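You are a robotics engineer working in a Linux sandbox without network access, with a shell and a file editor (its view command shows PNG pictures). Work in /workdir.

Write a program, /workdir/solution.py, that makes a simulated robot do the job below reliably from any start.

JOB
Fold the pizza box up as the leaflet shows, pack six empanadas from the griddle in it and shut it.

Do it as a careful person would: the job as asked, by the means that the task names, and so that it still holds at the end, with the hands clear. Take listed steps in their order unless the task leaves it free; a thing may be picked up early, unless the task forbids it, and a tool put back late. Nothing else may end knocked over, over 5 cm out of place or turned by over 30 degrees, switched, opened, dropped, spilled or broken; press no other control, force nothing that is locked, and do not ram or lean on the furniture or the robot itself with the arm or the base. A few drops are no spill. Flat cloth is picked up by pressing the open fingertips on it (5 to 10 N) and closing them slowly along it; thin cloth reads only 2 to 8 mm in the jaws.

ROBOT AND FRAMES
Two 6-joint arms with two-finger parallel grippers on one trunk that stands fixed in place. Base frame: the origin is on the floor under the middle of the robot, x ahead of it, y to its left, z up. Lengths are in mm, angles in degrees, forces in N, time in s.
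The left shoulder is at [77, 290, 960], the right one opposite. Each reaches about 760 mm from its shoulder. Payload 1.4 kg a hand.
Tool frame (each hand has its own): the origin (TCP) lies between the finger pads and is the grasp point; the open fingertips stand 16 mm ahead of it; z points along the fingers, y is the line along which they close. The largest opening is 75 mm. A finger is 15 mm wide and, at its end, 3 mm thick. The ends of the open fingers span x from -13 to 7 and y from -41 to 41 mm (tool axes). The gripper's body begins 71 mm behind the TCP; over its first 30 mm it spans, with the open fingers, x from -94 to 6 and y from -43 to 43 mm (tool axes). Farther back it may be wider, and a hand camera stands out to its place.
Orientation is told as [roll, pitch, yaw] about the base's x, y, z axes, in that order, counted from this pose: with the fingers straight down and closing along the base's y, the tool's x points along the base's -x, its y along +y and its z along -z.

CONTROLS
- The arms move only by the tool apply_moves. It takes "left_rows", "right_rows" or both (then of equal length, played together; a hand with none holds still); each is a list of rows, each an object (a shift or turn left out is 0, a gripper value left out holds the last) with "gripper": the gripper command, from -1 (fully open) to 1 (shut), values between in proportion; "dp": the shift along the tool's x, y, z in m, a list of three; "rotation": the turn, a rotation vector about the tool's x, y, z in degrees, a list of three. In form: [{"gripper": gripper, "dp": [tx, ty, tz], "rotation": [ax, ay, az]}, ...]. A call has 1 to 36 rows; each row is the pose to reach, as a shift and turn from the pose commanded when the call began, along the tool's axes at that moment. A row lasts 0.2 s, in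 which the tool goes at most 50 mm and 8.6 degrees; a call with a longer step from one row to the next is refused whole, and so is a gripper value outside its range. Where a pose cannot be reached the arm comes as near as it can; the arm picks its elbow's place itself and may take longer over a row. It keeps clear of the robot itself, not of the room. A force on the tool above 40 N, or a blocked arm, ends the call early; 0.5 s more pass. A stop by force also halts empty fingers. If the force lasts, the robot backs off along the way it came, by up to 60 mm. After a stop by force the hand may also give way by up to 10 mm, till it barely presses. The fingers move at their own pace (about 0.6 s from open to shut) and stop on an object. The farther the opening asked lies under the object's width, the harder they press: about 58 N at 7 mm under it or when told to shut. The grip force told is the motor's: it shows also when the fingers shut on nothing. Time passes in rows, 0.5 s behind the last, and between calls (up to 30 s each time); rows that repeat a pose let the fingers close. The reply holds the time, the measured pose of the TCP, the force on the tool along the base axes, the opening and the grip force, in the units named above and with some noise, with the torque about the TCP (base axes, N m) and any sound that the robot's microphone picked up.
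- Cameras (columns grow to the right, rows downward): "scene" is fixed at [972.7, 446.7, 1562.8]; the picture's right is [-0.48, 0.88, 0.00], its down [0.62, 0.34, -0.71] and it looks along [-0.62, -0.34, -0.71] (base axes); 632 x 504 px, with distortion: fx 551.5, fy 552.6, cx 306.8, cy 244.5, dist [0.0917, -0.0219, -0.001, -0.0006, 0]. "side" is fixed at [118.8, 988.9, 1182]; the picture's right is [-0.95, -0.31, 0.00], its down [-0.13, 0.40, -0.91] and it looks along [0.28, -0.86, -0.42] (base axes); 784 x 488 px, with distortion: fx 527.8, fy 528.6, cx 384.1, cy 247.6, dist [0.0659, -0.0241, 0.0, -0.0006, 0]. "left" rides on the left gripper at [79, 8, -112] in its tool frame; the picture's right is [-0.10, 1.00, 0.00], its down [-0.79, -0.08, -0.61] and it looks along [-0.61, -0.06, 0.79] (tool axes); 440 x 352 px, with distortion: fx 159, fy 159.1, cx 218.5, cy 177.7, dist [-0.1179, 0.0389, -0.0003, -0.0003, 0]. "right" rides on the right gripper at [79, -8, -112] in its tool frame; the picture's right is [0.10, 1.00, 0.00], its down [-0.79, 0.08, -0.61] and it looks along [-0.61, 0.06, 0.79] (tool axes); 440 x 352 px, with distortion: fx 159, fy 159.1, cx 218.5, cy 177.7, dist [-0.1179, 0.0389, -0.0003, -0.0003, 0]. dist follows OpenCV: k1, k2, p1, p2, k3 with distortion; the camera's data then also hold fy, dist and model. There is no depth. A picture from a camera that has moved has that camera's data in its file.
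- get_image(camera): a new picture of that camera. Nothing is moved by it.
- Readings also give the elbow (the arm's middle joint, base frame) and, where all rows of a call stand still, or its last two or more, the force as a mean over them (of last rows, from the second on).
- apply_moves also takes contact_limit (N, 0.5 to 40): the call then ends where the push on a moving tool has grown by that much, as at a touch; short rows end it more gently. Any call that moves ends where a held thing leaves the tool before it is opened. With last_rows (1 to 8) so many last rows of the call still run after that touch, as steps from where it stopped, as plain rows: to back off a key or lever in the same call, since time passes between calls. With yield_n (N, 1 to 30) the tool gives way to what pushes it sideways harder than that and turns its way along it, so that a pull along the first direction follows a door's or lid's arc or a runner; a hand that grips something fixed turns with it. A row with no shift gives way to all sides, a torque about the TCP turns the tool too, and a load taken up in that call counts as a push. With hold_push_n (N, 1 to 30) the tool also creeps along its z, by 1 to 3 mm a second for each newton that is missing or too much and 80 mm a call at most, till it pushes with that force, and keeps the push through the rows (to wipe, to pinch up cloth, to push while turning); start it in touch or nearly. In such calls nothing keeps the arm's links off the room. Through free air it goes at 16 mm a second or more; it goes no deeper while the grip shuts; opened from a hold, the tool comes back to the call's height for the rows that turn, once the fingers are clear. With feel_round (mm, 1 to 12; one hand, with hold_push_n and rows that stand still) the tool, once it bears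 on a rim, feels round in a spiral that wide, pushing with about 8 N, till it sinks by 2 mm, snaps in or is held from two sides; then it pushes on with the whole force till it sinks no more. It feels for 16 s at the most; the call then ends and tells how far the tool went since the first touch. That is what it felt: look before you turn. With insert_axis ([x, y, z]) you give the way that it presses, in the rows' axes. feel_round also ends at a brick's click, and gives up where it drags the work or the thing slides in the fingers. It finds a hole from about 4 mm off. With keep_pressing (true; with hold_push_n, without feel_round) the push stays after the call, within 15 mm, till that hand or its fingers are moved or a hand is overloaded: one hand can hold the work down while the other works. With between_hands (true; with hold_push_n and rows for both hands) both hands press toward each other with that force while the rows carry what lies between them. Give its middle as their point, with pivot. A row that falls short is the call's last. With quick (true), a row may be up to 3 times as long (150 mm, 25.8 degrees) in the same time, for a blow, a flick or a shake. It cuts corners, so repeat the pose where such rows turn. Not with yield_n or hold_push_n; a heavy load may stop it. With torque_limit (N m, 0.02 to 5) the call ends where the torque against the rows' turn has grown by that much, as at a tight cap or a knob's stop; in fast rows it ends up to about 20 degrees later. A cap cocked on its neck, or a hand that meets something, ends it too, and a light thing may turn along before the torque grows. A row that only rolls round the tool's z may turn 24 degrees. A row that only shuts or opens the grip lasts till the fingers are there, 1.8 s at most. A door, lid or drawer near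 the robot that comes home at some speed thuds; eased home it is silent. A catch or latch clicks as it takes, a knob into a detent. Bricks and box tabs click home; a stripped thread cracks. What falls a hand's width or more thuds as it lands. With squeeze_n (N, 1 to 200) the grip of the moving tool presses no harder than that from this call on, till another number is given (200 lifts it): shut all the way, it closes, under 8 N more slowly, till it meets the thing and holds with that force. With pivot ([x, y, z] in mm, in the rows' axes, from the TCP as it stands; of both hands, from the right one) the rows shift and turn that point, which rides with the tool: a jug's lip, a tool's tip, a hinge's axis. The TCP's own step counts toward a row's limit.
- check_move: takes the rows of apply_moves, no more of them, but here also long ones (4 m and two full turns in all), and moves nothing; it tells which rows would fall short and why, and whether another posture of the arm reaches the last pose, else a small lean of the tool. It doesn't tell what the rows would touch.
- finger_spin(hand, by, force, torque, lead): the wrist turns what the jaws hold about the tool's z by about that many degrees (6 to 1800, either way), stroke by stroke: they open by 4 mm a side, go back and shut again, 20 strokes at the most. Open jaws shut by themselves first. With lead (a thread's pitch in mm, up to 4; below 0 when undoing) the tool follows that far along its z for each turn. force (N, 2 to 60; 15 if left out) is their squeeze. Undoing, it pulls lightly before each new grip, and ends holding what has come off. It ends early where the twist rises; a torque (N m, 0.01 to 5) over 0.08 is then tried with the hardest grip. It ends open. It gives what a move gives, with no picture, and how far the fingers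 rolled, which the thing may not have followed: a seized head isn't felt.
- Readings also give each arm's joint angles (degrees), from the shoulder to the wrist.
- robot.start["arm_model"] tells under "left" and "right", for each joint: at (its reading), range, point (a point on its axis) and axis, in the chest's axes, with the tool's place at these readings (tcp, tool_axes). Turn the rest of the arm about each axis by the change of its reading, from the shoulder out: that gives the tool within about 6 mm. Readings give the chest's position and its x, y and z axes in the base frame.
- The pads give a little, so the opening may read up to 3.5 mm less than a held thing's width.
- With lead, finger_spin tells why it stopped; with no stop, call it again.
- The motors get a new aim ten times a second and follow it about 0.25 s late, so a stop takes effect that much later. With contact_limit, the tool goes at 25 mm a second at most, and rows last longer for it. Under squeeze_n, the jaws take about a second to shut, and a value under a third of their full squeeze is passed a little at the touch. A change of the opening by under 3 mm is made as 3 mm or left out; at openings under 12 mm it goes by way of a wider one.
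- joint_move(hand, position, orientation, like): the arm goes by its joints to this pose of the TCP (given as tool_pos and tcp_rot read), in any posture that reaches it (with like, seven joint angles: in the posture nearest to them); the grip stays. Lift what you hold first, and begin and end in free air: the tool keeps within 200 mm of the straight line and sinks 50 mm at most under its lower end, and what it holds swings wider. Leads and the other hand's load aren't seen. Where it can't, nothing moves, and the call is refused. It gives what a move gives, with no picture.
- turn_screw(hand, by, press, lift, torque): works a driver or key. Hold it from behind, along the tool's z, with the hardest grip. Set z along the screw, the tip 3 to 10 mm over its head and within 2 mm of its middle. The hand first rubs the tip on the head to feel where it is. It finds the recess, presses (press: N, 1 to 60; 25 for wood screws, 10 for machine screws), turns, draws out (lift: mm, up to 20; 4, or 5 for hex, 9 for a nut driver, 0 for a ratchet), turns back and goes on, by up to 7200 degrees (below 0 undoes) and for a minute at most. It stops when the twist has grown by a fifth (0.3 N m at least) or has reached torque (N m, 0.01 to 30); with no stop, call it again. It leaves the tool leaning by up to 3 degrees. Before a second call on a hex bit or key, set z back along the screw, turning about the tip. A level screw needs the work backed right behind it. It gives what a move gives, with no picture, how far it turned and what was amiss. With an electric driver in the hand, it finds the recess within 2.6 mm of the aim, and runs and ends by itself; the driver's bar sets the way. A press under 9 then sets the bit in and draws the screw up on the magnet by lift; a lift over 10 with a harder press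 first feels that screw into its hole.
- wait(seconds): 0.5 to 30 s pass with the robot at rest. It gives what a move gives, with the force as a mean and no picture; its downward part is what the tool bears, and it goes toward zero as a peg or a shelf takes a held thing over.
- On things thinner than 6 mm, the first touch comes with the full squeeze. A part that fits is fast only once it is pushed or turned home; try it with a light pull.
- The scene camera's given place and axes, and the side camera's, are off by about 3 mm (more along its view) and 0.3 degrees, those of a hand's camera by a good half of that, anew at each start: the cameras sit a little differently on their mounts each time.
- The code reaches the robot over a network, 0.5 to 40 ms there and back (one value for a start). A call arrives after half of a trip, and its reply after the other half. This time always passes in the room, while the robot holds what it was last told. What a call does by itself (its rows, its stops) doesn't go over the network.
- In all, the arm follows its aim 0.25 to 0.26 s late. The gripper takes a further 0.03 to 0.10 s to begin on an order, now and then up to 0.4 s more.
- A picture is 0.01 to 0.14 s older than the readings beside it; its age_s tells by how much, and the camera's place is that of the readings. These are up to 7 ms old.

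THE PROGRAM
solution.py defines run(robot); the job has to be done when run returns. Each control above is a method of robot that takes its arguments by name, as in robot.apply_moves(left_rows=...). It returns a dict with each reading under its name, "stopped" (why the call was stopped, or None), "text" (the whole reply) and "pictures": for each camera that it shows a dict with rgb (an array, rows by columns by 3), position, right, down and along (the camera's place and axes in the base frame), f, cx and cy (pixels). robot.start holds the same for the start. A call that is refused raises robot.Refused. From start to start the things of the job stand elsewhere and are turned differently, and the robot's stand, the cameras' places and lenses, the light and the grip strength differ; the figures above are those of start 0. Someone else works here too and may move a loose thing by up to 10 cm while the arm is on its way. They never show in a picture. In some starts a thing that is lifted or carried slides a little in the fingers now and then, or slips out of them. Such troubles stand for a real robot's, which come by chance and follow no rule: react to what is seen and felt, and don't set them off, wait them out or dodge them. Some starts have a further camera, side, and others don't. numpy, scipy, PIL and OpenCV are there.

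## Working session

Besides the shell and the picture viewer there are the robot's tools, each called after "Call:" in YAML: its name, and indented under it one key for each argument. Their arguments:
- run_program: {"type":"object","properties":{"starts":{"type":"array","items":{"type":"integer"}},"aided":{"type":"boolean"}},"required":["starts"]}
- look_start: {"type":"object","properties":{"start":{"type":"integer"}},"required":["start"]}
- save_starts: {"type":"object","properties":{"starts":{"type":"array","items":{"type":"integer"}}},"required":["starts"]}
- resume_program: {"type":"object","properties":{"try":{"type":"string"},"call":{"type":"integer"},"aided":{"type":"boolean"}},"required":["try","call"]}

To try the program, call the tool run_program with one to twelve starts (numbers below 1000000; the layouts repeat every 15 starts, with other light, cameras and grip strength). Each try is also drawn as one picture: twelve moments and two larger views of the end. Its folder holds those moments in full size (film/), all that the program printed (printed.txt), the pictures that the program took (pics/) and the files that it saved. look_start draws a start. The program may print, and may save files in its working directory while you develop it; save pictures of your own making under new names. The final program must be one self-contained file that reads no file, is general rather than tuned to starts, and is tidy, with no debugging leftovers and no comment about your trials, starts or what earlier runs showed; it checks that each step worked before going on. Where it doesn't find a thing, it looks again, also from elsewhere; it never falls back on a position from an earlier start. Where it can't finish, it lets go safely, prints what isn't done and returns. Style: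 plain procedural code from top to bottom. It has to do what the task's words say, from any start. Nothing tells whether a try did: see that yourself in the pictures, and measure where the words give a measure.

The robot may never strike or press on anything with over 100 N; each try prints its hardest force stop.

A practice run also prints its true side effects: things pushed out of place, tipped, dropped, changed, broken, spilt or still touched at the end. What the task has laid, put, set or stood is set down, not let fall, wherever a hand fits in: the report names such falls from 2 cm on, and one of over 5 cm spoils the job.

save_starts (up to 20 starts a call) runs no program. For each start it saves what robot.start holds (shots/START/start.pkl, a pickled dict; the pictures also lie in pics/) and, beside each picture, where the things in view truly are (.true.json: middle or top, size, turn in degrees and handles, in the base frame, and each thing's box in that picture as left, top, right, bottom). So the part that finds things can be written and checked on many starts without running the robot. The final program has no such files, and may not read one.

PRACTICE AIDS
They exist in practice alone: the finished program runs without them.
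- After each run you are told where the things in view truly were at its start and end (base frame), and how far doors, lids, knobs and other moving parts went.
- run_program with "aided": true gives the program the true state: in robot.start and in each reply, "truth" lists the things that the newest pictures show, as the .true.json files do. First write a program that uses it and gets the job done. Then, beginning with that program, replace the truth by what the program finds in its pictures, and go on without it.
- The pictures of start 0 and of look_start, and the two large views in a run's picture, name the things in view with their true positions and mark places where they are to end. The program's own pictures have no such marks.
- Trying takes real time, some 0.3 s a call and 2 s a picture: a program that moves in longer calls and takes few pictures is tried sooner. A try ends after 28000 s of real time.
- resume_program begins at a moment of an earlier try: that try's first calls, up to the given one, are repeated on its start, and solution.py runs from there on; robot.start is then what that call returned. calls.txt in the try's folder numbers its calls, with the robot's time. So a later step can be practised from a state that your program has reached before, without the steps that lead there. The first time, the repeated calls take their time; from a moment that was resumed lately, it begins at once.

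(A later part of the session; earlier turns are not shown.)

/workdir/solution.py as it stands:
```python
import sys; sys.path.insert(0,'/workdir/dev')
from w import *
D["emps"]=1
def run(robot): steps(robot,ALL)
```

```bash
cd /workdir; cat dev/gy.py; head -c 1500 runs/116_start5/log.txt; echo; tail -30 runs/116_start5/log.txt | cut -c1-220; ls runs/115_start5 | head; tail -5 runs/115_start5/log.txt | cut -c1-400
```

```text
from w import *
import random
def g(w,**k):
    call('apply_moves',right_rows=[dict(gripper=1-w/37.5)],squeeze_n=7.9); return opening('right'),S['reply']['right_grasp_force']
def trial(P,R,heading,pitch,w0,ask,tag):
    d=np.random.uniform(-1,1,3)*(2,2,1.5); dh=np.random.uniform(-3,3)
    try:
        g(56)
        move('right',*[at(P+d,ori(heading+dh,0,pitch),56)]*2)
        g(47); a=g(w0); t=S['reply']['clock']; b=g(ask); t=S['reply']['clock']-t; st=S['reply']['stopped']; dwell(.5)
        plog('RES',tag,w0,ask,'%.1f > %.1f/%.1f > %.1f/%.1f T%.1f'%(a[0],*b,opening('right'),S['reply']['right_grasp_force'],t),'STOP' if st else '')
        return opening('right')<41.2 and S['reply']['right_grasp_force']<1
    except Trouble as e: plog('!!',e); take_aim('right',*read_pose('right'))
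def one(e,k):
    w=55
    P, heading, pitch = grip_for(e)
    travel('right', at(P + 100 * UP, ori(heading, 0, pitch), w), squeeze_n=7.9)
    trail = np.zeros(3)
    for height in (OVER_WALLS, 36):
        view = at(P + height * UP - trail, ori(heading, 0, pitch), w)
        e = look_closely(e, view)
        if e is None: return
        trail = tip_of('right') - view['tip']
        P, heading = vec(*place_in_box(e), GRIP_HEIGHT), heading + (e[3] - S['x'][3] - heading + 90) % 180 - 90
    R = ori(heading, 0, pitch)
    move('right', *[at(P + height * UP - trail, R, w) for height in (30, 20, 10, 4, 0)])
    for i,(w0,ask) in enumerate([(52,41),(52,41),(52,40.2)]*18):
        if trial(P-trail,R,heading,pitch,w0,ask,k): break
    g(55); move('right',at(P+100*UP,R,55))
def collect():
    park('left')
    calibrate('right', views_from_front())
    es=sorted(sorted(empanadas_from(views_over_griddle(-200)),key=lambda e:-e[0])[:6],key=lambda e:e[1])
    for k,e in enumerate(es):
        try: one(e,k)
        except Trouble as t: plog('!!',t); back_off()
def run(robot): steps(robot,['find_blank','survey',collect])
.  fit scene None 253/288 [396.4 165.7 744.3  -4.6]
.  fit side None 279/309 [396.7 166.  741.2  -4.6]
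.  fit right None 147/161 [397.7 165.6 742.1  -4.5]
.  fit left None 172/179 [397.8 165.7 742.   -4.5]
>> find_blank t0/5 box 398,166,-5 err [-0.  1. -1.]  box=(398,165,741,-4,0)
MARK find_blank 0
.1 park/travel:690 r[-77,-661,232][-83,-586,232] F[-1,-1,-2] w75/0 
.2 calibrate/travel:797 l[22,-40,150][16,35,151] F[8,0,2] w75/0 
.  fit left 3 130/138 [397.4 165.3 742.3  -4.5]
.4 calibrate/travel:797 l[24,-156,100][19,-81,99] F[-8,5,-2] w75/0 
.  fit left 5 79/92 [397.4 165.3 741.8  -4.5]
.6 calibrate/travel:797 l[-27,-83,98][31,-36,98] F[-1,1,1] w75/0 
.  fit left 7 81/84 [397.6 165.2 741.5  -4.5]
.8 calibrate/travel:797 l[-56,-134,113][19,-128,113] F[-2,0,-1] w75/0 
.  fit left 9 89/100 [397.7 165.4 741.4  -4.5]
.10 calibrate/travel:797 l[-55,35,86][13,40,117] F[-1,1,-2] w75/0 
.  fit left 11 102/109 [397.6 165.5 741.4  -4.5]
.12 calibrate/travel:797 l[-54,95,117][14,101,86] F[9,0,1] w75/0 
.  fit left 13 108/116 [397.6 165.5 741.6  -4.5]
.14 calibrate/travel:797 l[-51,249,90][22,268,90] F[0,1,0] w75/0 
.  fit left 15 78/81 [397.7 165.5 741.6  -4.5]
.16 calibrate/travel:797 l[-10,295,111][23,363,111] F[-1,0,-1] w75/0 
.  fit left 17 100/113 [397.7 165.4 741.5  -4.5]
.18 calibrate/travel:797 l[8,320,79][4,382,122] F[-4,-2,0] w75/0 
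.  fit left 19 73/79 [397.8 165.4 741.6  -4.5]
.20 calibrate/travel:797 l[14,240,123][9,301,80] F[1,3,0] w75/0 
.  fit left 21 115/129 [397.8 165.
1242 : r[161,-382,8][182,-330,9] F[26,17,-6] w56/0 
1243 : r[163,-379,7][180,-335,9] F[29,18,-6] w47/0 
1244 : r[163,-380,8][182,-332,9] F[30,18,-6] w52/0 
1245 : r[165,-375,8][179,-338,9] F[29,18,-6] w40/4  stopped in row 1 (right hand): the held thing left the tool; the commanded pose is now the measured one
1246 : 
RES 5 52 40.2 52.3 > 40.3/4.2 > 40.3/3.9 T1.5 STOP
1247 : r[162,-382,8][183,-330,9] F[30,19,-6] w56/0 
1248 : r[163,-383,8][182,-330,9] F[28,17,-6] w56/0 
1249 : r[165,-377,8][180,-334,9] F[29,18,-6] w46/0 
1250 : r[163,-380,8][180,-331,9] F[27,17,-6] w52/0 
1251 : r[165,-376,8][178,-337,9] F[28,18,-6] w41/2 
1252 : 
RES 5 52 41 52.3 > 40.8/2.4 > 40.8/3.3 T1.3 
1253 : r[163,-382,8][181,-329,9] F[29,18,-6] w56/0 
1254 : r[164,-383,8][181,-330,9] F[33,19,-7] w56/0 
1255 : r[166,-378,9][180,-334,10] F[30,18,-7] w47/0 
1256 : r[165,-381,9][181,-331,10] F[30,18,-7] w52/0 
1257 : r[167,-375,9][179,-337,10] F[30,18,-7] w40/4 
1258 : 
RES 5 52 41 51.8 > 40.2/3.9 > 40.2/4.8 T1.1 
1259 : r[164,-383,9][182,-329,10] F[29,18,-7] w56/0 
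1260 : r[163,-382,11][184,-330,13] F[34,21,-7] w56/0 
1261 : r[165,-377,11][183,-335,13] F[34,21,-7] w46/0 
1262 : r[164,-380,11][184,-332,13] F[35,21,-7] w52/0 
1263 : r[166,-374,11][181,-337,12] F[35,22,-7] w40/4  stopped in row 1 (right hand): the held thing left the tool; the commanded pose is now the measured one
1264 : 
RES 5 52 40.2 52.2 > 40.3/3.5 > 40.3/3.8 T1.6 STOP
1265 : r[164,-382,11][185,-331,13] F[35,22,-7] w55/0 
1266 : r[165,-393,121][185,-341,122] F[41,22,8] w55/0 
>> END t1360/1960 box 399,166,-4 err [ 1.  1. -0.]  
calls.txt
film.png
log.txt
mark_find_blank.pkl
mark_survey.pkl
printed.txt
shots.pkl
solution.py
state.pkl
1240 : 
RES 5 52 42.3 51.5 > 42.6/0.1 > 42.6/0.1 T1.1 
1241 : r[160,-387,9][177,-335,9] F[13,4,-7] w55/0 
1242 : r[164,-384,123][184,-333,124] F[27,10,3] w55/0 
>> END t1289/2010 box 400,166,-4 err [ 2.  1. -0.]  
```

```bash
cd /workdir; cat > dev/gstat.py <<'E'
import glob,re,sys,collections,numpy as np
for run in sys.argv[1:]:
  for f in sorted(glob.glob('/workdir/runs/%s*/log.txt'%run)):
    R=collections.defaultdict(list)
    for l in open(f):
        m=re.match(r'RES (\S+) (\S+) (\S+) (\S+) > (\S+)/(\S+) > (\S+)/(\S+) T(\S+) ?(STOP)?',l)
        if m: R[m[2],m[3]].append([float(x) for x in m.groups()[3:9]]+[bool(m[10])])
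    print(f.split('/')[3])
    for k,v in sorted(R.items()):
        v=np.array(v); print('  ',k,'n',len(v),'end %.1f+-%.1f F %.1f+-%.1f stops %d'%(v[:,3].mean(),v[:,3].std(),v[:,4].mean(),v[:,4].std(),v[:,6].sum()),'T',dict(sorted(collections.Counter(v[:,5].round(1).tolist()).items())), 'dents',[tuple(x.tolist()) for x in v[(v[:,3]<41.2)&(v[:,4]<1)]][:3])
E
python3 dev/gstat.py 115 116 | cut -c1-330
```

```text
115_start2
   ('47', '40.2') n 30 end 40.3+-0.9 F 0.1+-0.1 stops 0 T {0.7: 8, 0.9: 10, 1.0: 4, 1.1: 7, 1.6: 1} dents [(47.7, 40.6, 0.1, 40.6, 0.1, 0.9, 0.0), (47.7, 40.6, 0.1, 40.6, 0.1, 0.9, 0.0), (47.7, 40.6, 0.1, 40.6, 0.1, 1.0, 0.0)]
   ('47', '41') n 60 end 40.9+-0.7 F 2.5+-2.2 stops 11 T {0.7: 10, 0.8: 5, 0.9: 21, 1.0: 8, 1.1: 8, 1.2: 4, 1.3: 2, 1.6: 1, 1.7: 1} dents [(48.0, 40.6, 0.4, 40.6, 0.2, 1.2, 1.0), (47.7, 40.6, 0.0, 40.6, 0.0, 1.0, 0.0), (46.2, 40.0, 0.0, 40.0, 0.1, 0.8, 0.0)]
   ('52', '41') n 60 end 40.8+-0.6 F 2.9+-2.2 stops 5 T {0.9: 1, 1.0: 1, 1.1: 36, 1.2: 7, 1.3: 6, 1.4: 1, 1.5: 7, 1.6: 1} dents [(50.8, 40.6, 0.1, 40.6, 0.1, 1.1, 0.0), (50.8, 40.6, 0.0, 40.6, 0.1, 1.1, 0.0), (50.5, 40.6, 0.0, 40.6, 0.0, 1.1, 0.0)]
   ('52', '42.3') n 40 end 42.7+-1.0 F 0.1+-0.1 stops 0 T {0.9: 6, 1.0: 2, 1.1: 22, 1.2: 6, 1.3: 1, 1.6: 1, 1.7: 2} dents []
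115_start5
   ('47', '40.2') n 36 end 40.2+-0.7 F 2.5+-2.7 stops 3 T {0.7: 4, 0.8: 4, 0.9: 12, 1.0: 4, 1.1: 3, 1.2: 5, 1.3: 3, 1.5: 1} dents [(47.7, 40.6, 0.0, 40.6, 0.1, 0.9, 0.0), (48.6, 40.0, 0.0, 40.0, 0.0, 0.9, 0.0), (46.1, 40.0, 0.1, 40.0, 0.0, 0.7, 0.0)]
   ('47', '41') n 72 end 40.6+-0.6 F 2.9+-1.7 stops 2 T {0.7: 18, 0.8: 4, 0.9: 26, 1.0: 8, 1.1: 9, 1.2: 1, 1.3: 4, 1.4: 1, 1.5: 1} dents [(48.2, 36.6, 26.0, 40.6, 0.0, 0.9, 0.0), (47.7, 40.6, 0.1, 40.6, 0.0, 0.7, 0.0), (47.7, 40.6, 0.0, 40.6, 0.1, 1.0, 0.0)]
   ('52', '41') n 72 end 40.6+-0.6 F 3.0+-1.6 stops 5 T {0.9: 2, 1.1: 36, 1.2: 5, 1.3: 7, 1.4: 2, 1.5: 14, 1.6: 3, 1.7: 1, 1.9: 1, 2.1: 1} dents [(52.5, 40.6, 0.1, 40.6, 0.2, 2.1, 1.0), (50.7, 40.6, 0.1, 40.6, 0.1, 1.1, 0.0), (52.5, 40.8, 0.0, 40.8, 0.0, 1.2, 0.0)]
   ('52', '42.3') n 48 end 42.7+-0.9 F 0.4+-0.7 stops 0 T {0.9: 5, 1.0: 2, 1.1: 33, 1.2: 5, 1.6: 2, 1.7: 1} dents []
115_start6
   ('47', '40.2') n 36 end 40.3+-0.7 F 3.5+-2.7 stops 5 T {0.7: 5, 0.8: 4, 0.9: 7, 1.0: 6, 1.1: 4, 1.2: 4, 1.3: 4, 1.4: 2} dents [(46.6, 40.7, 0.1, 40.7, 0.1, 0.9, 0.0), (47.7, 39.2, 0.6, 39.2, 0.2, 1.0, 0.0), (46.2, 40.0, 0.1, 40.0, 0.1, 0.7, 0.0)]
   ('47', '41') n 72 end 40.5+-0.5 F 3.7+-1.3 stops 5 T {0.7: 7, 0.8: 8, 0.9: 23, 1.0: 12, 1.1: 12, 1.2: 7, 1.3: 1, 1.4: 2} dents [(46.4, 40.5, 0.1, 40.5, 0.0, 0.8, 0.0), (46.2, 40.5, 0.0, 40.5, 0.1, 0.9, 0.0)]
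   ('52', '41') n 72 end 40.6+-0.5 F 3.5+-1.4 stops 4 T {0.9: 1, 1.0: 2, 1.1: 28, 1.2: 15, 1.3: 7, 1.4: 10, 1.5: 6, 1.6: 3} dents [(52.4, 40.3, 0.0, 40.3, 0.1, 1.4, 0.0)]
   ('52', '42.3') n 48 end 42.5+-0.9 F 0.7+-0.9 stops 0 T {0.9: 6, 1.0: 3, 1.1: 23, 1.2: 14, 1.4: 1, 1.8: 1} dents [(51.0, 41.1, 0.2, 41.1, 0.1, 1.8, 0.0), (51.0, 41.1, 0.0, 41.1, 0.0, 1.4, 0.0)]
115_start8
   ('47', '40.2') n 36 end 39.9+-0.6 F 2.7+-2.8 stops 6 T {0.7: 4, 0.8: 3, 0.9: 10, 1.0: 3, 1.1: 5, 1.2: 6, 1.3: 5} dents [(46.2, 40.3, 0.1, 40.3, 0.1, 0.8, 0.0), (46.2, 39.2, 0.2, 39.2, 0.0, 0.9, 0.0), (48.4, 39.2, 0.0, 39.5, 0.0, 1.2, 0.0)]
   ('47', '41') n 72 end 40.7+-0.7 F 2.4+-1.9 stops 1 T {0.7: 14, 0.8: 9, 0.9: 30, 1.0: 6, 1.1: 8, 1.2: 5} dents [(46.2, 40.3, 0.0, 40.3, 0.1, 0.7, 0.0), (47.9, 40.9, 0.1, 40.9, 0.1, 1.1, 0.0), (46.2, 40.6, 0.1, 40.6, 0.0, 0.9, 0.0)]
   ('52', '41') n 72 end 40.8+-0.7 F 2.2+-1.8 stops 7 T {0.9: 3, 1.0: 1, 1.1: 37, 1.2: 4, 1.3: 8, 1.4: 4, 1.5: 6, 1.6: 5, 1.7: 1, 1.8: 2, 2.0: 1} dents [(52.4, 40.6, 0.1, 40.6, 0.0, 1.3, 0.0), (51.8, 39.8, 0.1, 39.8, 0.0, 1.1, 0.0), (52.4, 40.3, 0.0, 40.3, 0.0, 1.1, 0.0)]
   ('52', '42.3') n 48 end 42.5+-0.7 F 0.3+-0.5 stops 0 T {0.9: 8, 1.0: 3, 1.1: 28, 1.2: 9} dents []
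116_start2
   ('52', '40.2') n 108 end 40.3+-0.4 F 5.0+-1.5 stops 47 T {1.1: 20, 1.2: 4, 1.3: 7, 1.4: 6, 1.5: 47, 1.6: 23, 1.9: 1} dents [(52.1, 40.3, 0.5, 40.3, 0.7, 1.1, 0.0)]
   ('52', '41') n 216 end 40.5+-0.4 F 4.2+-1.1 stops 3 T {1.1: 100, 1.2: 10, 1.3: 17, 1.4: 3, 1.5: 73, 1.6: 12, 1.7: 1} dents []
116_start5
   ('52', '40.2') n 64 end 40.0+-0.4 F 4.7+-1.7 stops 37 T {1.1: 11, 1.2: 3, 1.3: 1, 1.4: 1, 1.5: 28, 1.6: 15, 1.7: 1, 1.9: 1, 2.1: 2, 2.2: 1} dents [(51.8, 40.2, 0.1, 40.2, 0.1, 2.1, 1.0), (52.2, 39.7, 9.3, 39.7, 0.1, 1.1, 0.0)]
   ('52', '41') n 130 end 40.5+-0.3 F 3.6+-0.8 stops 5 T {1.1: 47, 1.2: 16, 1.3: 7, 1.4: 5, 1.5: 44, 1.6: 8, 1.7: 2, 1.8: 1} dents [(52.5, 40.3, 9.1, 40.6, 0.2, 1.1, 0.0)]
116_start8
   ('52', '40.2') n 79 end 40.1+-0.5 F 4.6+-1.9 stops 36 T {1.1: 17, 1.2: 10, 1.3: 3, 1.4: 2, 1.5: 24, 1.6: 20, 2.0: 2, 2.1: 1} dents [(52.1, 38.6, 6.9, 40.6, 0.0, 1.6, 1.0), (52.1, 40.6, 0.1, 40.6, 0.0, 2.1, 1.0), (52.1, 39.8, 10.4, 40.6, 0.0, 1.2, 0.0)]
   ('52', '41') n 158 end 40.4+-0.4 F 3.8+-0.8 stops 1 T {1.1: 48, 1.2: 29, 1.3: 13, 1.4: 3, 1.5: 51, 1.6: 9, 1.7: 4, 1.8: 1} dents []
```

```bash
cd /workdir; ls dev/*.py | tr '\n' ' '; ls -d runs/08[0-7]* runs/09[3-5]* | tr '\n' ' '; for r in 084 085 086 094 095; do echo "== $r"; cat runs/${r}*/solution.py | head -50 | cut -c1-200; done
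```

```text
dev/base.py dev/cal6.py dev/calfit.py dev/clear.py dev/cr.py dev/crx.py dev/dry_more.py dev/empx.py dev/ex.py dev/f2.py dev/f3.py dev/f4.py dev/fold.py dev/fric.py dev/front.py dev/geo.py dev/good_117.py dev/good_119.py dev/gr.py dev/gs.py dev/gs2.py dev/gs3.py dev/gstat.py dev/gx.py dev/gy.py dev/k2.py dev/kfit.py dev/lag.py dev/ld.py dev/maps.py dev/maps2.py dev/maps3.py dev/model.py dev/mont.py dev/off.py dev/places.py dev/pnp.py dev/reach_e.py dev/solution_dev.py dev/t.py dev/t1.py dev/t10.py dev/t11.py dev/t12.py dev/t2.py dev/t3.py dev/t4.py dev/t5.py dev/t6.py dev/t9.py dev/tipv.py dev/top.py dev/w.py runs/080_start6 runs/081_start6 runs/082_start6 runs/083_start6 runs/084_start6 runs/085_start6 runs/086_start6 runs/087_start6 runs/093_start6 runs/094_start6 runs/095_start6 == 084
import sys,time; sys.path.insert(0,'/workdir/dev')
from f3 import *
def run(robot):
    begin(robot); h='right'; setbox([0,0],0)
    def g(w,n=1,e=0,**k):
        r=S['r']=robot.apply_moves(right_rows=[dict(dp=[e,0,0],**({} if w is None else dict(gripper=1-w/37.5)))]*n,**k); return r
    f=lambda r,t: '%.2f:%.1f/%.1f'%(r['clock']-t,r[h+'_gripper_width'],r[h+'_grasp_force'])
    plog(list(robot.get_image(camera='right').keys()))
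    for e,sl in((0,0),(1e-4,0),(1e-3,0),(3e-3,0),(-3e-3,1),(3e-3,2)):
        g(75,squeeze_n=2); t=S['r']['clock']; F=[f(g(0,1,e),t)]; time.sleep(sl)
        for i in range(4): F.append(f(robot.wait(seconds=.5),t))
        plog(e,sl,*F)
    for sq in(2,7,8,12):
        g(75,squeeze_n=sq); t=S['r']['clock']; F=[f(g(0,1,3e-3),t)]
        F.append(f(g(None,1,-3e-3),t)); F.append(f(g(None,1,3e-3),t)); F.append(f(g(None,1,-3e-3,squeeze_n=200),t)); F.append(f(robot.wait(seconds=.5),t)); plog(sq,*F)
    for sq in(200,2):
        g(50,squeeze_n=sq); w=50; t=S['r']['clock']; F=[]
        for d in(.5,.5,.5,.5,.5,.5,1,1,1,1,2,2,2,-1,-1,-2): w-=d; F.append('%.1f>%.1f'%(w,g(w)[h+'_gripper_width']))
        plog(sq,*F)
== 085
import sys,time; sys.path.insert(0,'/workdir/dev')
from f3 import *
def run(robot):
    begin(robot); h='right'; setbox([0,0],0); D=[]
    def g(w,n=1,e=0,**k):
        r=S['r']=robot.apply_moves(right_rows=[dict(dp=[e,0,0],**({} if w is None else dict(gripper=1-w/37.5)))]*n,**k); return r
    def pic():
        r=robot.get_image(camera=h); p=r['pictures'][h]; return (r['taken'],p.get('age_s'),p['rgb'][110:260,145:295].copy())
    mv('left',([350,300,200],ori(0),75))
    for k,(x,y,a,sq) in enumerate(((565,-129,4,2),(563,-207,-3,2),(358,-203,-6,4))):
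        R=ori(a,0,-30); P=np.array([x+4,y,10.])
        mv(h,(P+[0,0,50],R,60),squeeze_n=200); mv(h,(P,R,60),step=15)
        C=[]
        for w in(54,50,46): C.append((g(w)[h+'_gripper_width'],pic()[2]))
        for i in range(4):
            g(75,squeeze_n=sq); t=S['r']['clock']; r=g(0,1,1e-3*(-1)**i); time.sleep(max(0,t+2.0-r['clock'])); Q=[]
            for j in range(22): Q.append(pic()); time.sleep(.05)
            r=S['r']=robot.wait(seconds=1); plog(k,i,t,Q[0][:2],Q[-1][:2],r[h+'_gripper_width'],r[h+'_grasp_force']); D.append((k,t,C,Q,r[h+'_gripper_width'],r[h+'_grasp_force'],pic()[2]))
        mv(h,*[(P,R,60)]*2,(P+[0,0,50],R,60),squeeze_n=200)
    pickle.dump(D,open('D.pkl','wb'))
== 086
import sys,time; sys.path.insert(0,'/workdir/dev')
from f3 import *
def run(robot):
    begin(robot); h='right'; setbox([0,0],0); D=[]
    def g(w,**k):
        t=S['r']['clock']; r=S['r']=robot.apply_moves(right_rows=[dict(gripper=1-w/37.5)],**k); return r[h+'_gripper_width'],r[h+'_grasp_force'],r['clock']-t
    for sq in(3,7,14):
        g(60,squeeze_n=sq); plog('air',sq,*['%.1f(%.1f)'%g(w)[::2] for w in np.arange(59.5,47,-.5)])
    mv('left',([350,300,200],ori(0),75))
    for k,(x,y,a) in enumerate(((565,-129,4),(563,-207,-3),(462,-127,-4),(460,-205,5),(359,-125,3),(358,-203,-6))):
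        R=ori(a,0,-30); P=np.array([x+4,y,10.]); sq=(7,3)[k%2]
        mv(h,(P+[0,0,50],R,60),squeeze_n=200); snap(h); wait(.5)
        if not [e for e in empanadas() if np.hypot(e['centre'][0]-x,e['centre'][1]-y)<6]: plog(k,'moved'); continue
        mv(h,(P,R,60),step=15); out=[]
        for i in range(10):
            g(52,squeeze_n=sq); w=g(46)[0]; F=[]
            while w>39:
                w-=.5; a=g(w)
                if a[1]>.5: F.append('%.1f/%.1f'%a[:2])
                if a[1]>1.8: break
            r=S['r']=robot.wait(seconds=1.5); out.append(','.join(F[-2:])+'>%.1f/%.1f'%(r[h+'_gripper_width'],r[h+'_grasp_force']))
            if w<=39: break
        plog(k,sq,*out)
        mv(h,*[(P,R,60)]*2,(P+[0,0,50],R,60))
== 094
import sys,time; sys.path.insert(0,'/workdir/dev')
from f4 import *
def run(robot):
    begin(robot); h='right'; setbox([0,0],0)
    def g(w,e=0,**k):
        t=S['r']['clock']; r=S['r']=robot.apply_moves(right_rows=[dict(gripper=1-w/37.5,dp=[e,0,0])],**k); return r[h+'_gripper_width'],r['clock']-t
    mv('left',([350,300,200],ori(0),75))
    R=ori(3); P=np.array([359,-125,10.]); Y=lambda: min(empanadas(),key=lambda e:np.hypot(e['centre'][0]-359,e['centre'][1]+125))['centre'][1]
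    mv(h,(P+[0,0,50],R,55),squeeze_n=200); snap(h); mv(h,(P,R,55),step=15); plog(empanadas()[0])
    def setup(): mv(h,(P-[0,12,0],R,55),(P+[0,9,0],R,55),step=3); return Y()
    for w0,e,sq in((73,0,200),(61.4,1.5e-3,200),(58,0,200),(59,0,200),(73,0,2)):
        g(55,squeeze_n=sq); y=setup(); out=[]
        for i in range(25):
            a=g(w0,-e); b=g(55,e); S['r']=robot.wait(seconds=.5); d=Y()-y
            out.append('%.1f/%.1f(%.1f)%s'%(a[0],b[0],b[1],'*%.0f'%d if d>.5 else ''))
            if d>.5: y=setup()
        plog(w0,e,sq,*out)
== 095
import sys,time; sys.path.insert(0,'/workdir/dev')
from f4 import *
from collections import Counter
def run(robot):
    begin(robot); h='right'; setbox([0,0],0)
    def g(w,n=1,**k):
        r=S['r']=robot.apply_moves(right_rows=[dict(gripper=1-w/37.5)]*n,**k); return r[h+'_gripper_width'],r[h+'_grasp_force'],'!' if r['stopped'] else ''
    def w8():
        r=S['r']=robot.wait(seconds=1); return r[h+'_gripper_width'],r[h+'_grasp_force']
    mv('left',([350,300,200],ori(0),75))
    for k,(x,y,a,sq,w0,w) in enumerate(((359,-125,3,2,52,40.5),(358,-203,-6,4,52,40.5),(462,-127,-4,6,52,41),(460,-205,5,7.9,52,41),(565,-129,4,200,44.3,41.2),(563,-207,-3,7.9,50,40.3))):
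        R=ori(a,0,-30*(k>1)); P=np.array([x+4*(k>1),y,11.])
        mv(h,(P+[0,0,50],R,60),squeeze_n=sq); snap(h); wait(.5)
        if not [e for e in empanadas() if np.hypot(e['centre'][0]-x,e['centre'][1]-y)<6]: plog(k,'moved'); continue
        mv(h,(P,R,60),step=15); C=Counter(); n=0
        for i in range(40):
            g(w0); a=g(w); b=w8(); C['%.1f/%.0f%s'%a+('>%.1f/%.0f'%b if abs(a[0]-b[0])>.3 or abs(a[1]-b[1])>1.5 else '')]+=1; n=(n+1)*(b[1]<.4)
            if n>2: break
        plog(k+1,sq,w0,w,'n',i+1,dict(C))
        mv(h,*[(P,R,60)]*2,(P+[0,0,50],R,60))
```

```bash
cd /workdir; for r in 084 085 086 094 095; do echo "== $r"; cat runs/${r}*/log.txt | grep -v '^\.\|^[0-9]* *mv\|^ ' | cut -c1-900 | tail -22; done
```

```text
== 084
['stopped', 'text', 'taken', 'truth', 'pictures']
0 0 5.20:0.4/0.1 6.20:0.4/0.0 7.30:0.4/0.0 8.30:0.4/0.1 9.30:0.4/0.1
0.0001 0 5.40:0.0/12.3 6.40:0.0/12.1 7.40:0.0/12.5 8.50:0.0/12.6 9.50:0.0/12.4
0.001 0 1.00:61.6/0.1 2.00:46.6/0.1 3.00:31.7/0.1 4.10:16.7/0.1 5.10:0.0/17.9
0.003 0 0.80:66.0/0.0 1.80:49.7/0.0 2.80:33.0/0.0 3.90:18.0/0.1 4.90:0.0/0.0
-0.003 1 1.30:58.7/0.1 3.30:27.5/0.1 4.30:10.8/0.1 5.40:0.0/17.7 6.40:0.0/17.9
0.003 2 1.60:52.8/0.0 4.60:5.7/0.0 5.60:0.0/13.4 6.70:0.0/13.2 7.70:0.0/12.9
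2 1.30:59.0/0.1 2.20:44.0/0.0 3.00:31.9/0.0 3.70:0.0/44.2 4.70:0.0/44.8
7 1.50:53.9/0.1 2.30:42.0/0.0 3.10:29.9/0.1 3.80:0.0/44.2 4.90:0.0/43.8
8 1.30:57.0/0.0 2.10:45.1/0.0 2.80:33.0/0.0 3.60:0.0/44.2 4.60:0.0/43.8
12 0.80:62.9/0.1 1.50:51.3/0.1 2.30:42.0/0.0 3.00:0.0/45.1 4.00:0.0/44.7
200 49.5>49.9 49.0>49.9 48.5>49.9 48.0>47.1 47.5>47.1 47.0>47.1 46.0>47.1 45.0>44.0 44.0>44.0 43.0>44.0 41.0>40.9 39.0>38.1 37.0>38.1 38.0>38.1 39.0>38.1 41.0>40.9
2 49.5>49.9 49.0>49.1 48.5>49.1 48.0>48.0 47.5>48.0 47.0>47.1 46.0>46.2 45.0>45.1 44.0>45.1 43.0>42.0 41.0>41.1 39.0>38.1 37.0>37.2 38.0>37.2 39.0>37.2 41.0>41.1
== 085
0 0 10.2 ('', 0.034) ('', 0.049) 35.2 5.5
0 1 16.6 ('', 0.053) ('', 0.022) 36.3 2.7
0 2 23.2 ('', 0.026) ('', 0.028) 36.3 2.6
0 3 29.6 ('', 0.032) ('', 0.024) 36.3 3.0
1 0 42.7 ('', 0.024) ('', 0.039) 39.2 4.5
1 1 49.3 ('', 0.053) ('', 0.035) 39.6 4.1
1 2 55.9 ('', 0.039) ('', 0.021) 40.9 1.4
1 3 62.3 ('', 0.035) ('', 0.037) 39.6 3.6
2 0 76.9 ('', 0.026) ('', 0.032) 40.9 2.7
2 1 83.3 ('', 0.045) ('', 0.041) 40.0 4.7
2 2 89.7 ('', 0.025) ('', 0.027) 40.3 4.6
2 3 96.2 ('', 0.031) ('', 0.023) 40.3 4.2
== 086
air 3 59.0(0.7) 59.0(0.7) 59.0(0.8) 58.1(1.2) 58.1(0.8) 58.1(0.7) 55.0(1.3) 55.0(0.7) 55.0(0.7) 55.0(0.8) 55.0(0.7) 55.0(0.8) 51.0(0.7) 53.9(0.8) 53.0(1.2) 49.9(1.2) 49.9(0.8) 49.9(0.7) 49.9(0.8) 49.9(0.7) 49.9(0.7) 49.1(1.3) 49.1(0.7) 49.1(0.8) 45.1(0.7)
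air 7 60.1(0.8) 60.1(0.7) 60.1(0.8) 59.0(1.2) 59.0(0.8) 56.1(0.7) 56.1(0.7) 56.1(0.8) 56.1(0.7) 56.1(0.7) 56.1(0.8) 55.0(1.2) 55.0(0.8) 53.9(1.2) 53.9(0.8) 51.0(0.7) 51.0(0.8) 51.0(0.7) 51.0(0.7) 51.0(0.8) 51.0(0.7) 48.0(1.3) 48.0(0.7) 48.0(0.7) 48.0(0.8)
air 14 60.1(0.8) 60.1(0.7) 60.1(0.7) 57.0(1.3) 57.0(0.7) 57.0(0.8) 57.0(0.7) 57.0(0.7) 57.0(0.8) 53.9(1.2) 53.9(0.8) 53.9(0.7) 53.9(0.7) 53.9(0.8) 53.9(0.7) 51.0(1.3) 51.0(0.7) 51.0(0.8) 51.0(0.7) 51.0(0.7) 51.0(0.8) 48.0(0.7) 48.0(0.7) 48.0(0.8) 48.0(0.7)
0 7 42.2/0.9,40.7/2.7>40.7/2.7 41.1/1.5,41.1/1.9>41.1/2.1 42.5/0.8,39.6/6.1>41.8/1.5 41.4/1.8,40.9/2.7>40.7/2.6 41.1/2.3>41.1/2.1 41.6/2.0>41.6/1.7 >38.5/0.3
1 3 40.5/3.4>40.9/2.6 42.0/1.0,41.4/2.1>41.4/1.5 41.4/2.2>41.4/2.5 41.8/1.3,41.8/1.9>41.8/2.1 41.8/1.2,40.0/4.7>40.0/4.7 42.2/0.8,39.4/7.4>41.8/1.8 42.0/1.3,42.0/1.1>38.9/0.1
2 7 42.0/0.7,39.4/7.3>41.8/1.4 42.0/0.8,39.4/7.6>41.4/0.1 >40.5/0.1
3 3 40.5/3.3>43.6/0.0 41.1/1.9>44.2/0.0 42.5/0.6,37.0/1.3>37.0/1.8
4 7 40.7/3.3>40.7/3.3 41.8/1.2,37.4/1.6>37.4/1.4
5 3 40.3/4.5>43.3/0.1 40.0/5.3>40.0/4.9 41.6/1.8,41.6/1.5>39.2/0.0
== 094
{'name': 'empanada', 'centre': [358.0, -203.0, 757.0], 'size': [83.0, 43.0, 27.0], 'yaw': -6.0, 'tilt': 0, 'foot_top_z': [744.0, 771.0]}
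73 0 200 72.8/55.0(0.9)*2 72.8/54.8(0.9)*1 72.8/54.8(0.9)*1 72.6/54.8(0.9) 72.6/54.8(0.9)*1 72.6/54.8(0.9)*1 72.6/54.8(1.0) 72.6/54.8(1.0) 72.6/54.8(0.9) 72.6/54.8(0.9) 72.6/54.8(0.9) 72.6/54.8(0.9) 72.6/54.8(0.9) 72.6/54.6(1.0) 72.6/54.6(1.0) 72.6/54.6(1.0) 72.6/54.6(1.0) 72.6/54.6(0.9) 72.6/55.4(0.9) 73.5/55.4(0.9) 73.5/55.4(0.9) 73.3/55.2(0.9) 73.3/55.2(0.9) 73.3/55.2(0.9) 73.3/55.2(1.0)
61.4 0.0015 200 61.2/55.2(0.8)*2 61.2/55.2(1.2)*1 61.2/55.2(1.2)*1 61.2/55.2(0.7) 61.2/55.2(1.2)*1 61.2/55.2(0.7)*1 61.2/55.2(0.8)*2 61.2/55.2(1.2)*3 61.2/55.2(0.7) 61.2/55.2(1.2) 61.2/55.2(1.2) 61.2/55.2(1.3) 61.2/55.2(1.3) 61.2/55.2(0.7) 61.2/55.2(0.7) 61.2/55.2(1.2) 61.2/55.2(1.3) 61.2/55.2(0.7)*1 61.2/55.2(1.3)*1 61.4/55.2(1.3) 61.4/55.2(0.7) 61.4/55.2(0.7) 61.4/55.2(1.2) 61.4/55.2(1.3) 61.4/55.2(1.3)
58 0 200 58.3/55.2(0.7)*1 58.3/55.2(1.3) 58.3/55.2(1.2) 58.3/55.2(0.7) 58.3/55.2(1.2) 58.3/55.2(1.2) 58.3/55.2(0.8) 58.3/55.2(0.7) 58.3/55.2(0.7) 58.3/55.4(1.2) 58.3/55.4(1.2) 58.3/55.4(1.3)*1 58.3/55.4(1.2)*2 58.3/55.4(0.7)*3 58.3/55.4(0.7)*1 58.3/55.4(0.8)*1 58.3/55.4(1.3) 58.3/55.4(1.3) 58.3/55.4(0.7) 58.3/55.4(0.7) 58.3/55.4(1.2) 58.3/55.4(1.3) 58.5/55.4(0.8) 58.5/55.4(0.7) 58.5/55.4(1.2)
59 0 200 59.4/54.6(0.9)*1 59.4/54.6(0.9)*1 59.4/54.6(0.8) 59.4/54.6(0.7)*1 59.4/54.6(1.0) 59.4/54.6(0.8) 59.4/54.6(1.0) 59.4/54.6(0.7) 59.4/54.6(0.9)*1 58.5/54.6(1.3)*1 58.5/54.6(1.3) 58.5/54.6(1.3) 58.5/54.6(1.3) 58.5/54.6(1.3) 58.5/54.6(1.2) 58.5/54.6(1.2) 58.5/54.6(1.3) 58.5/54.6(0.8) 58.5/54.8(1.3) 58.7/54.8(0.7) 58.7/54.8(0.7) 58.7/54.8(0.7) 58.7/54.8(1.2)*1 58.7/54.8(1.3) 58.7/54.8(0.7)
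73 0 2 72.6/53.7(1.7)*1 72.6/53.7(1.7) 72.6/53.7(1.7) 72.6/53.9(1.7) 72.8/53.9(1.7)*1 72.8/54.8(1.6) 72.6/54.8(1.5) 72.6/54.8(1.5)*1 72.6/53.7(1.7)*1 72.6/54.8(1.8)*1 72.6/53.7(1.7)*1 72.6/53.7(1.7) 72.6/54.8(1.7) 72.6/54.8(1.5) 72.8/53.9(1.7) 72.8/54.8(1.7) 72.8/54.8(1.5) 72.8/54.8(1.6) 72.8/54.8(1.6) 72.6/54.8(1.6) 72.6/54.8(1.6) 72.6/54.8(1.6) 72.6/54.8(1.5) 72.6/54.8(1.7) 72.6/54.8(1.7)
== 095
1 2 52 40.5 n 15 {'41.6/1': 1, '40.3/4': 2, '40.7/3': 2, '39.4/8!': 2, '40.7/3!': 1, '41.8/2': 1, '40.3/5!': 1, '40.0/4!': 2, '40.3/4!>40.7/0': 1, '38.7/0': 1, '39.8/0': 1}
2 4 52 40.5 n 40 {'40.5/4!': 3, '39.8/5': 2, '40.0/5': 5, '40.7/3': 3, '39.8/6': 2, '40.3/4': 3, '40.5/4': 8, '40.5/5': 6, '40.7/2': 1, '40.3/5': 3, '40.9/3': 1, '40.7/4': 1, '40.0/6': 1, '40.3/4!': 1}
3 6 52 41 n 40 {'39.6/4': 1, '40.3/3': 1, '40.0/4': 7, '40.5/2': 1, '40.9/2': 1, '40.0/5': 3, '40.3/5': 3, '40.3/4': 11, '40.7/3': 5, '40.9/3': 1, '40.7/2': 2, '40.5/4': 3, '39.8/5': 1}
4 7.9 52 41 n 40 {'39.8/5': 1, '40.0/4': 2, '40.3/4': 4, '40.9/2': 1, '40.3/5': 7, '40.7/3': 3, '40.0/5': 3, '40.5/4': 9, '40.9/3': 5, '40.5/5': 4, '40.7/4': 1}
5 200 44.3 41.2 n 4 {'41.4/1': 1, '41.4/0': 3}
6 7.9 50 40.3 n 40 {'39.6/4': 1, '40.3/3!': 1, '39.8/6': 1, '39.6/7!': 1, '39.4/8!': 4, '39.6/8>39.2/7': 1, '40.7/3': 7, '40.5/12>39.4/6': 1, '39.8/5': 4, '40.7/4': 4, '40.3/11>39.4/7': 2, '40.5/4!': 2, '40.0/5': 1, '39.8/10>39.4/8': 1, '39.4/7!': 2, '40.5/3': 2, '39.8/4': 1, '40.0/4': 2, '40.5/11>39.6/7': 1, '40.5/4': 1}
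```

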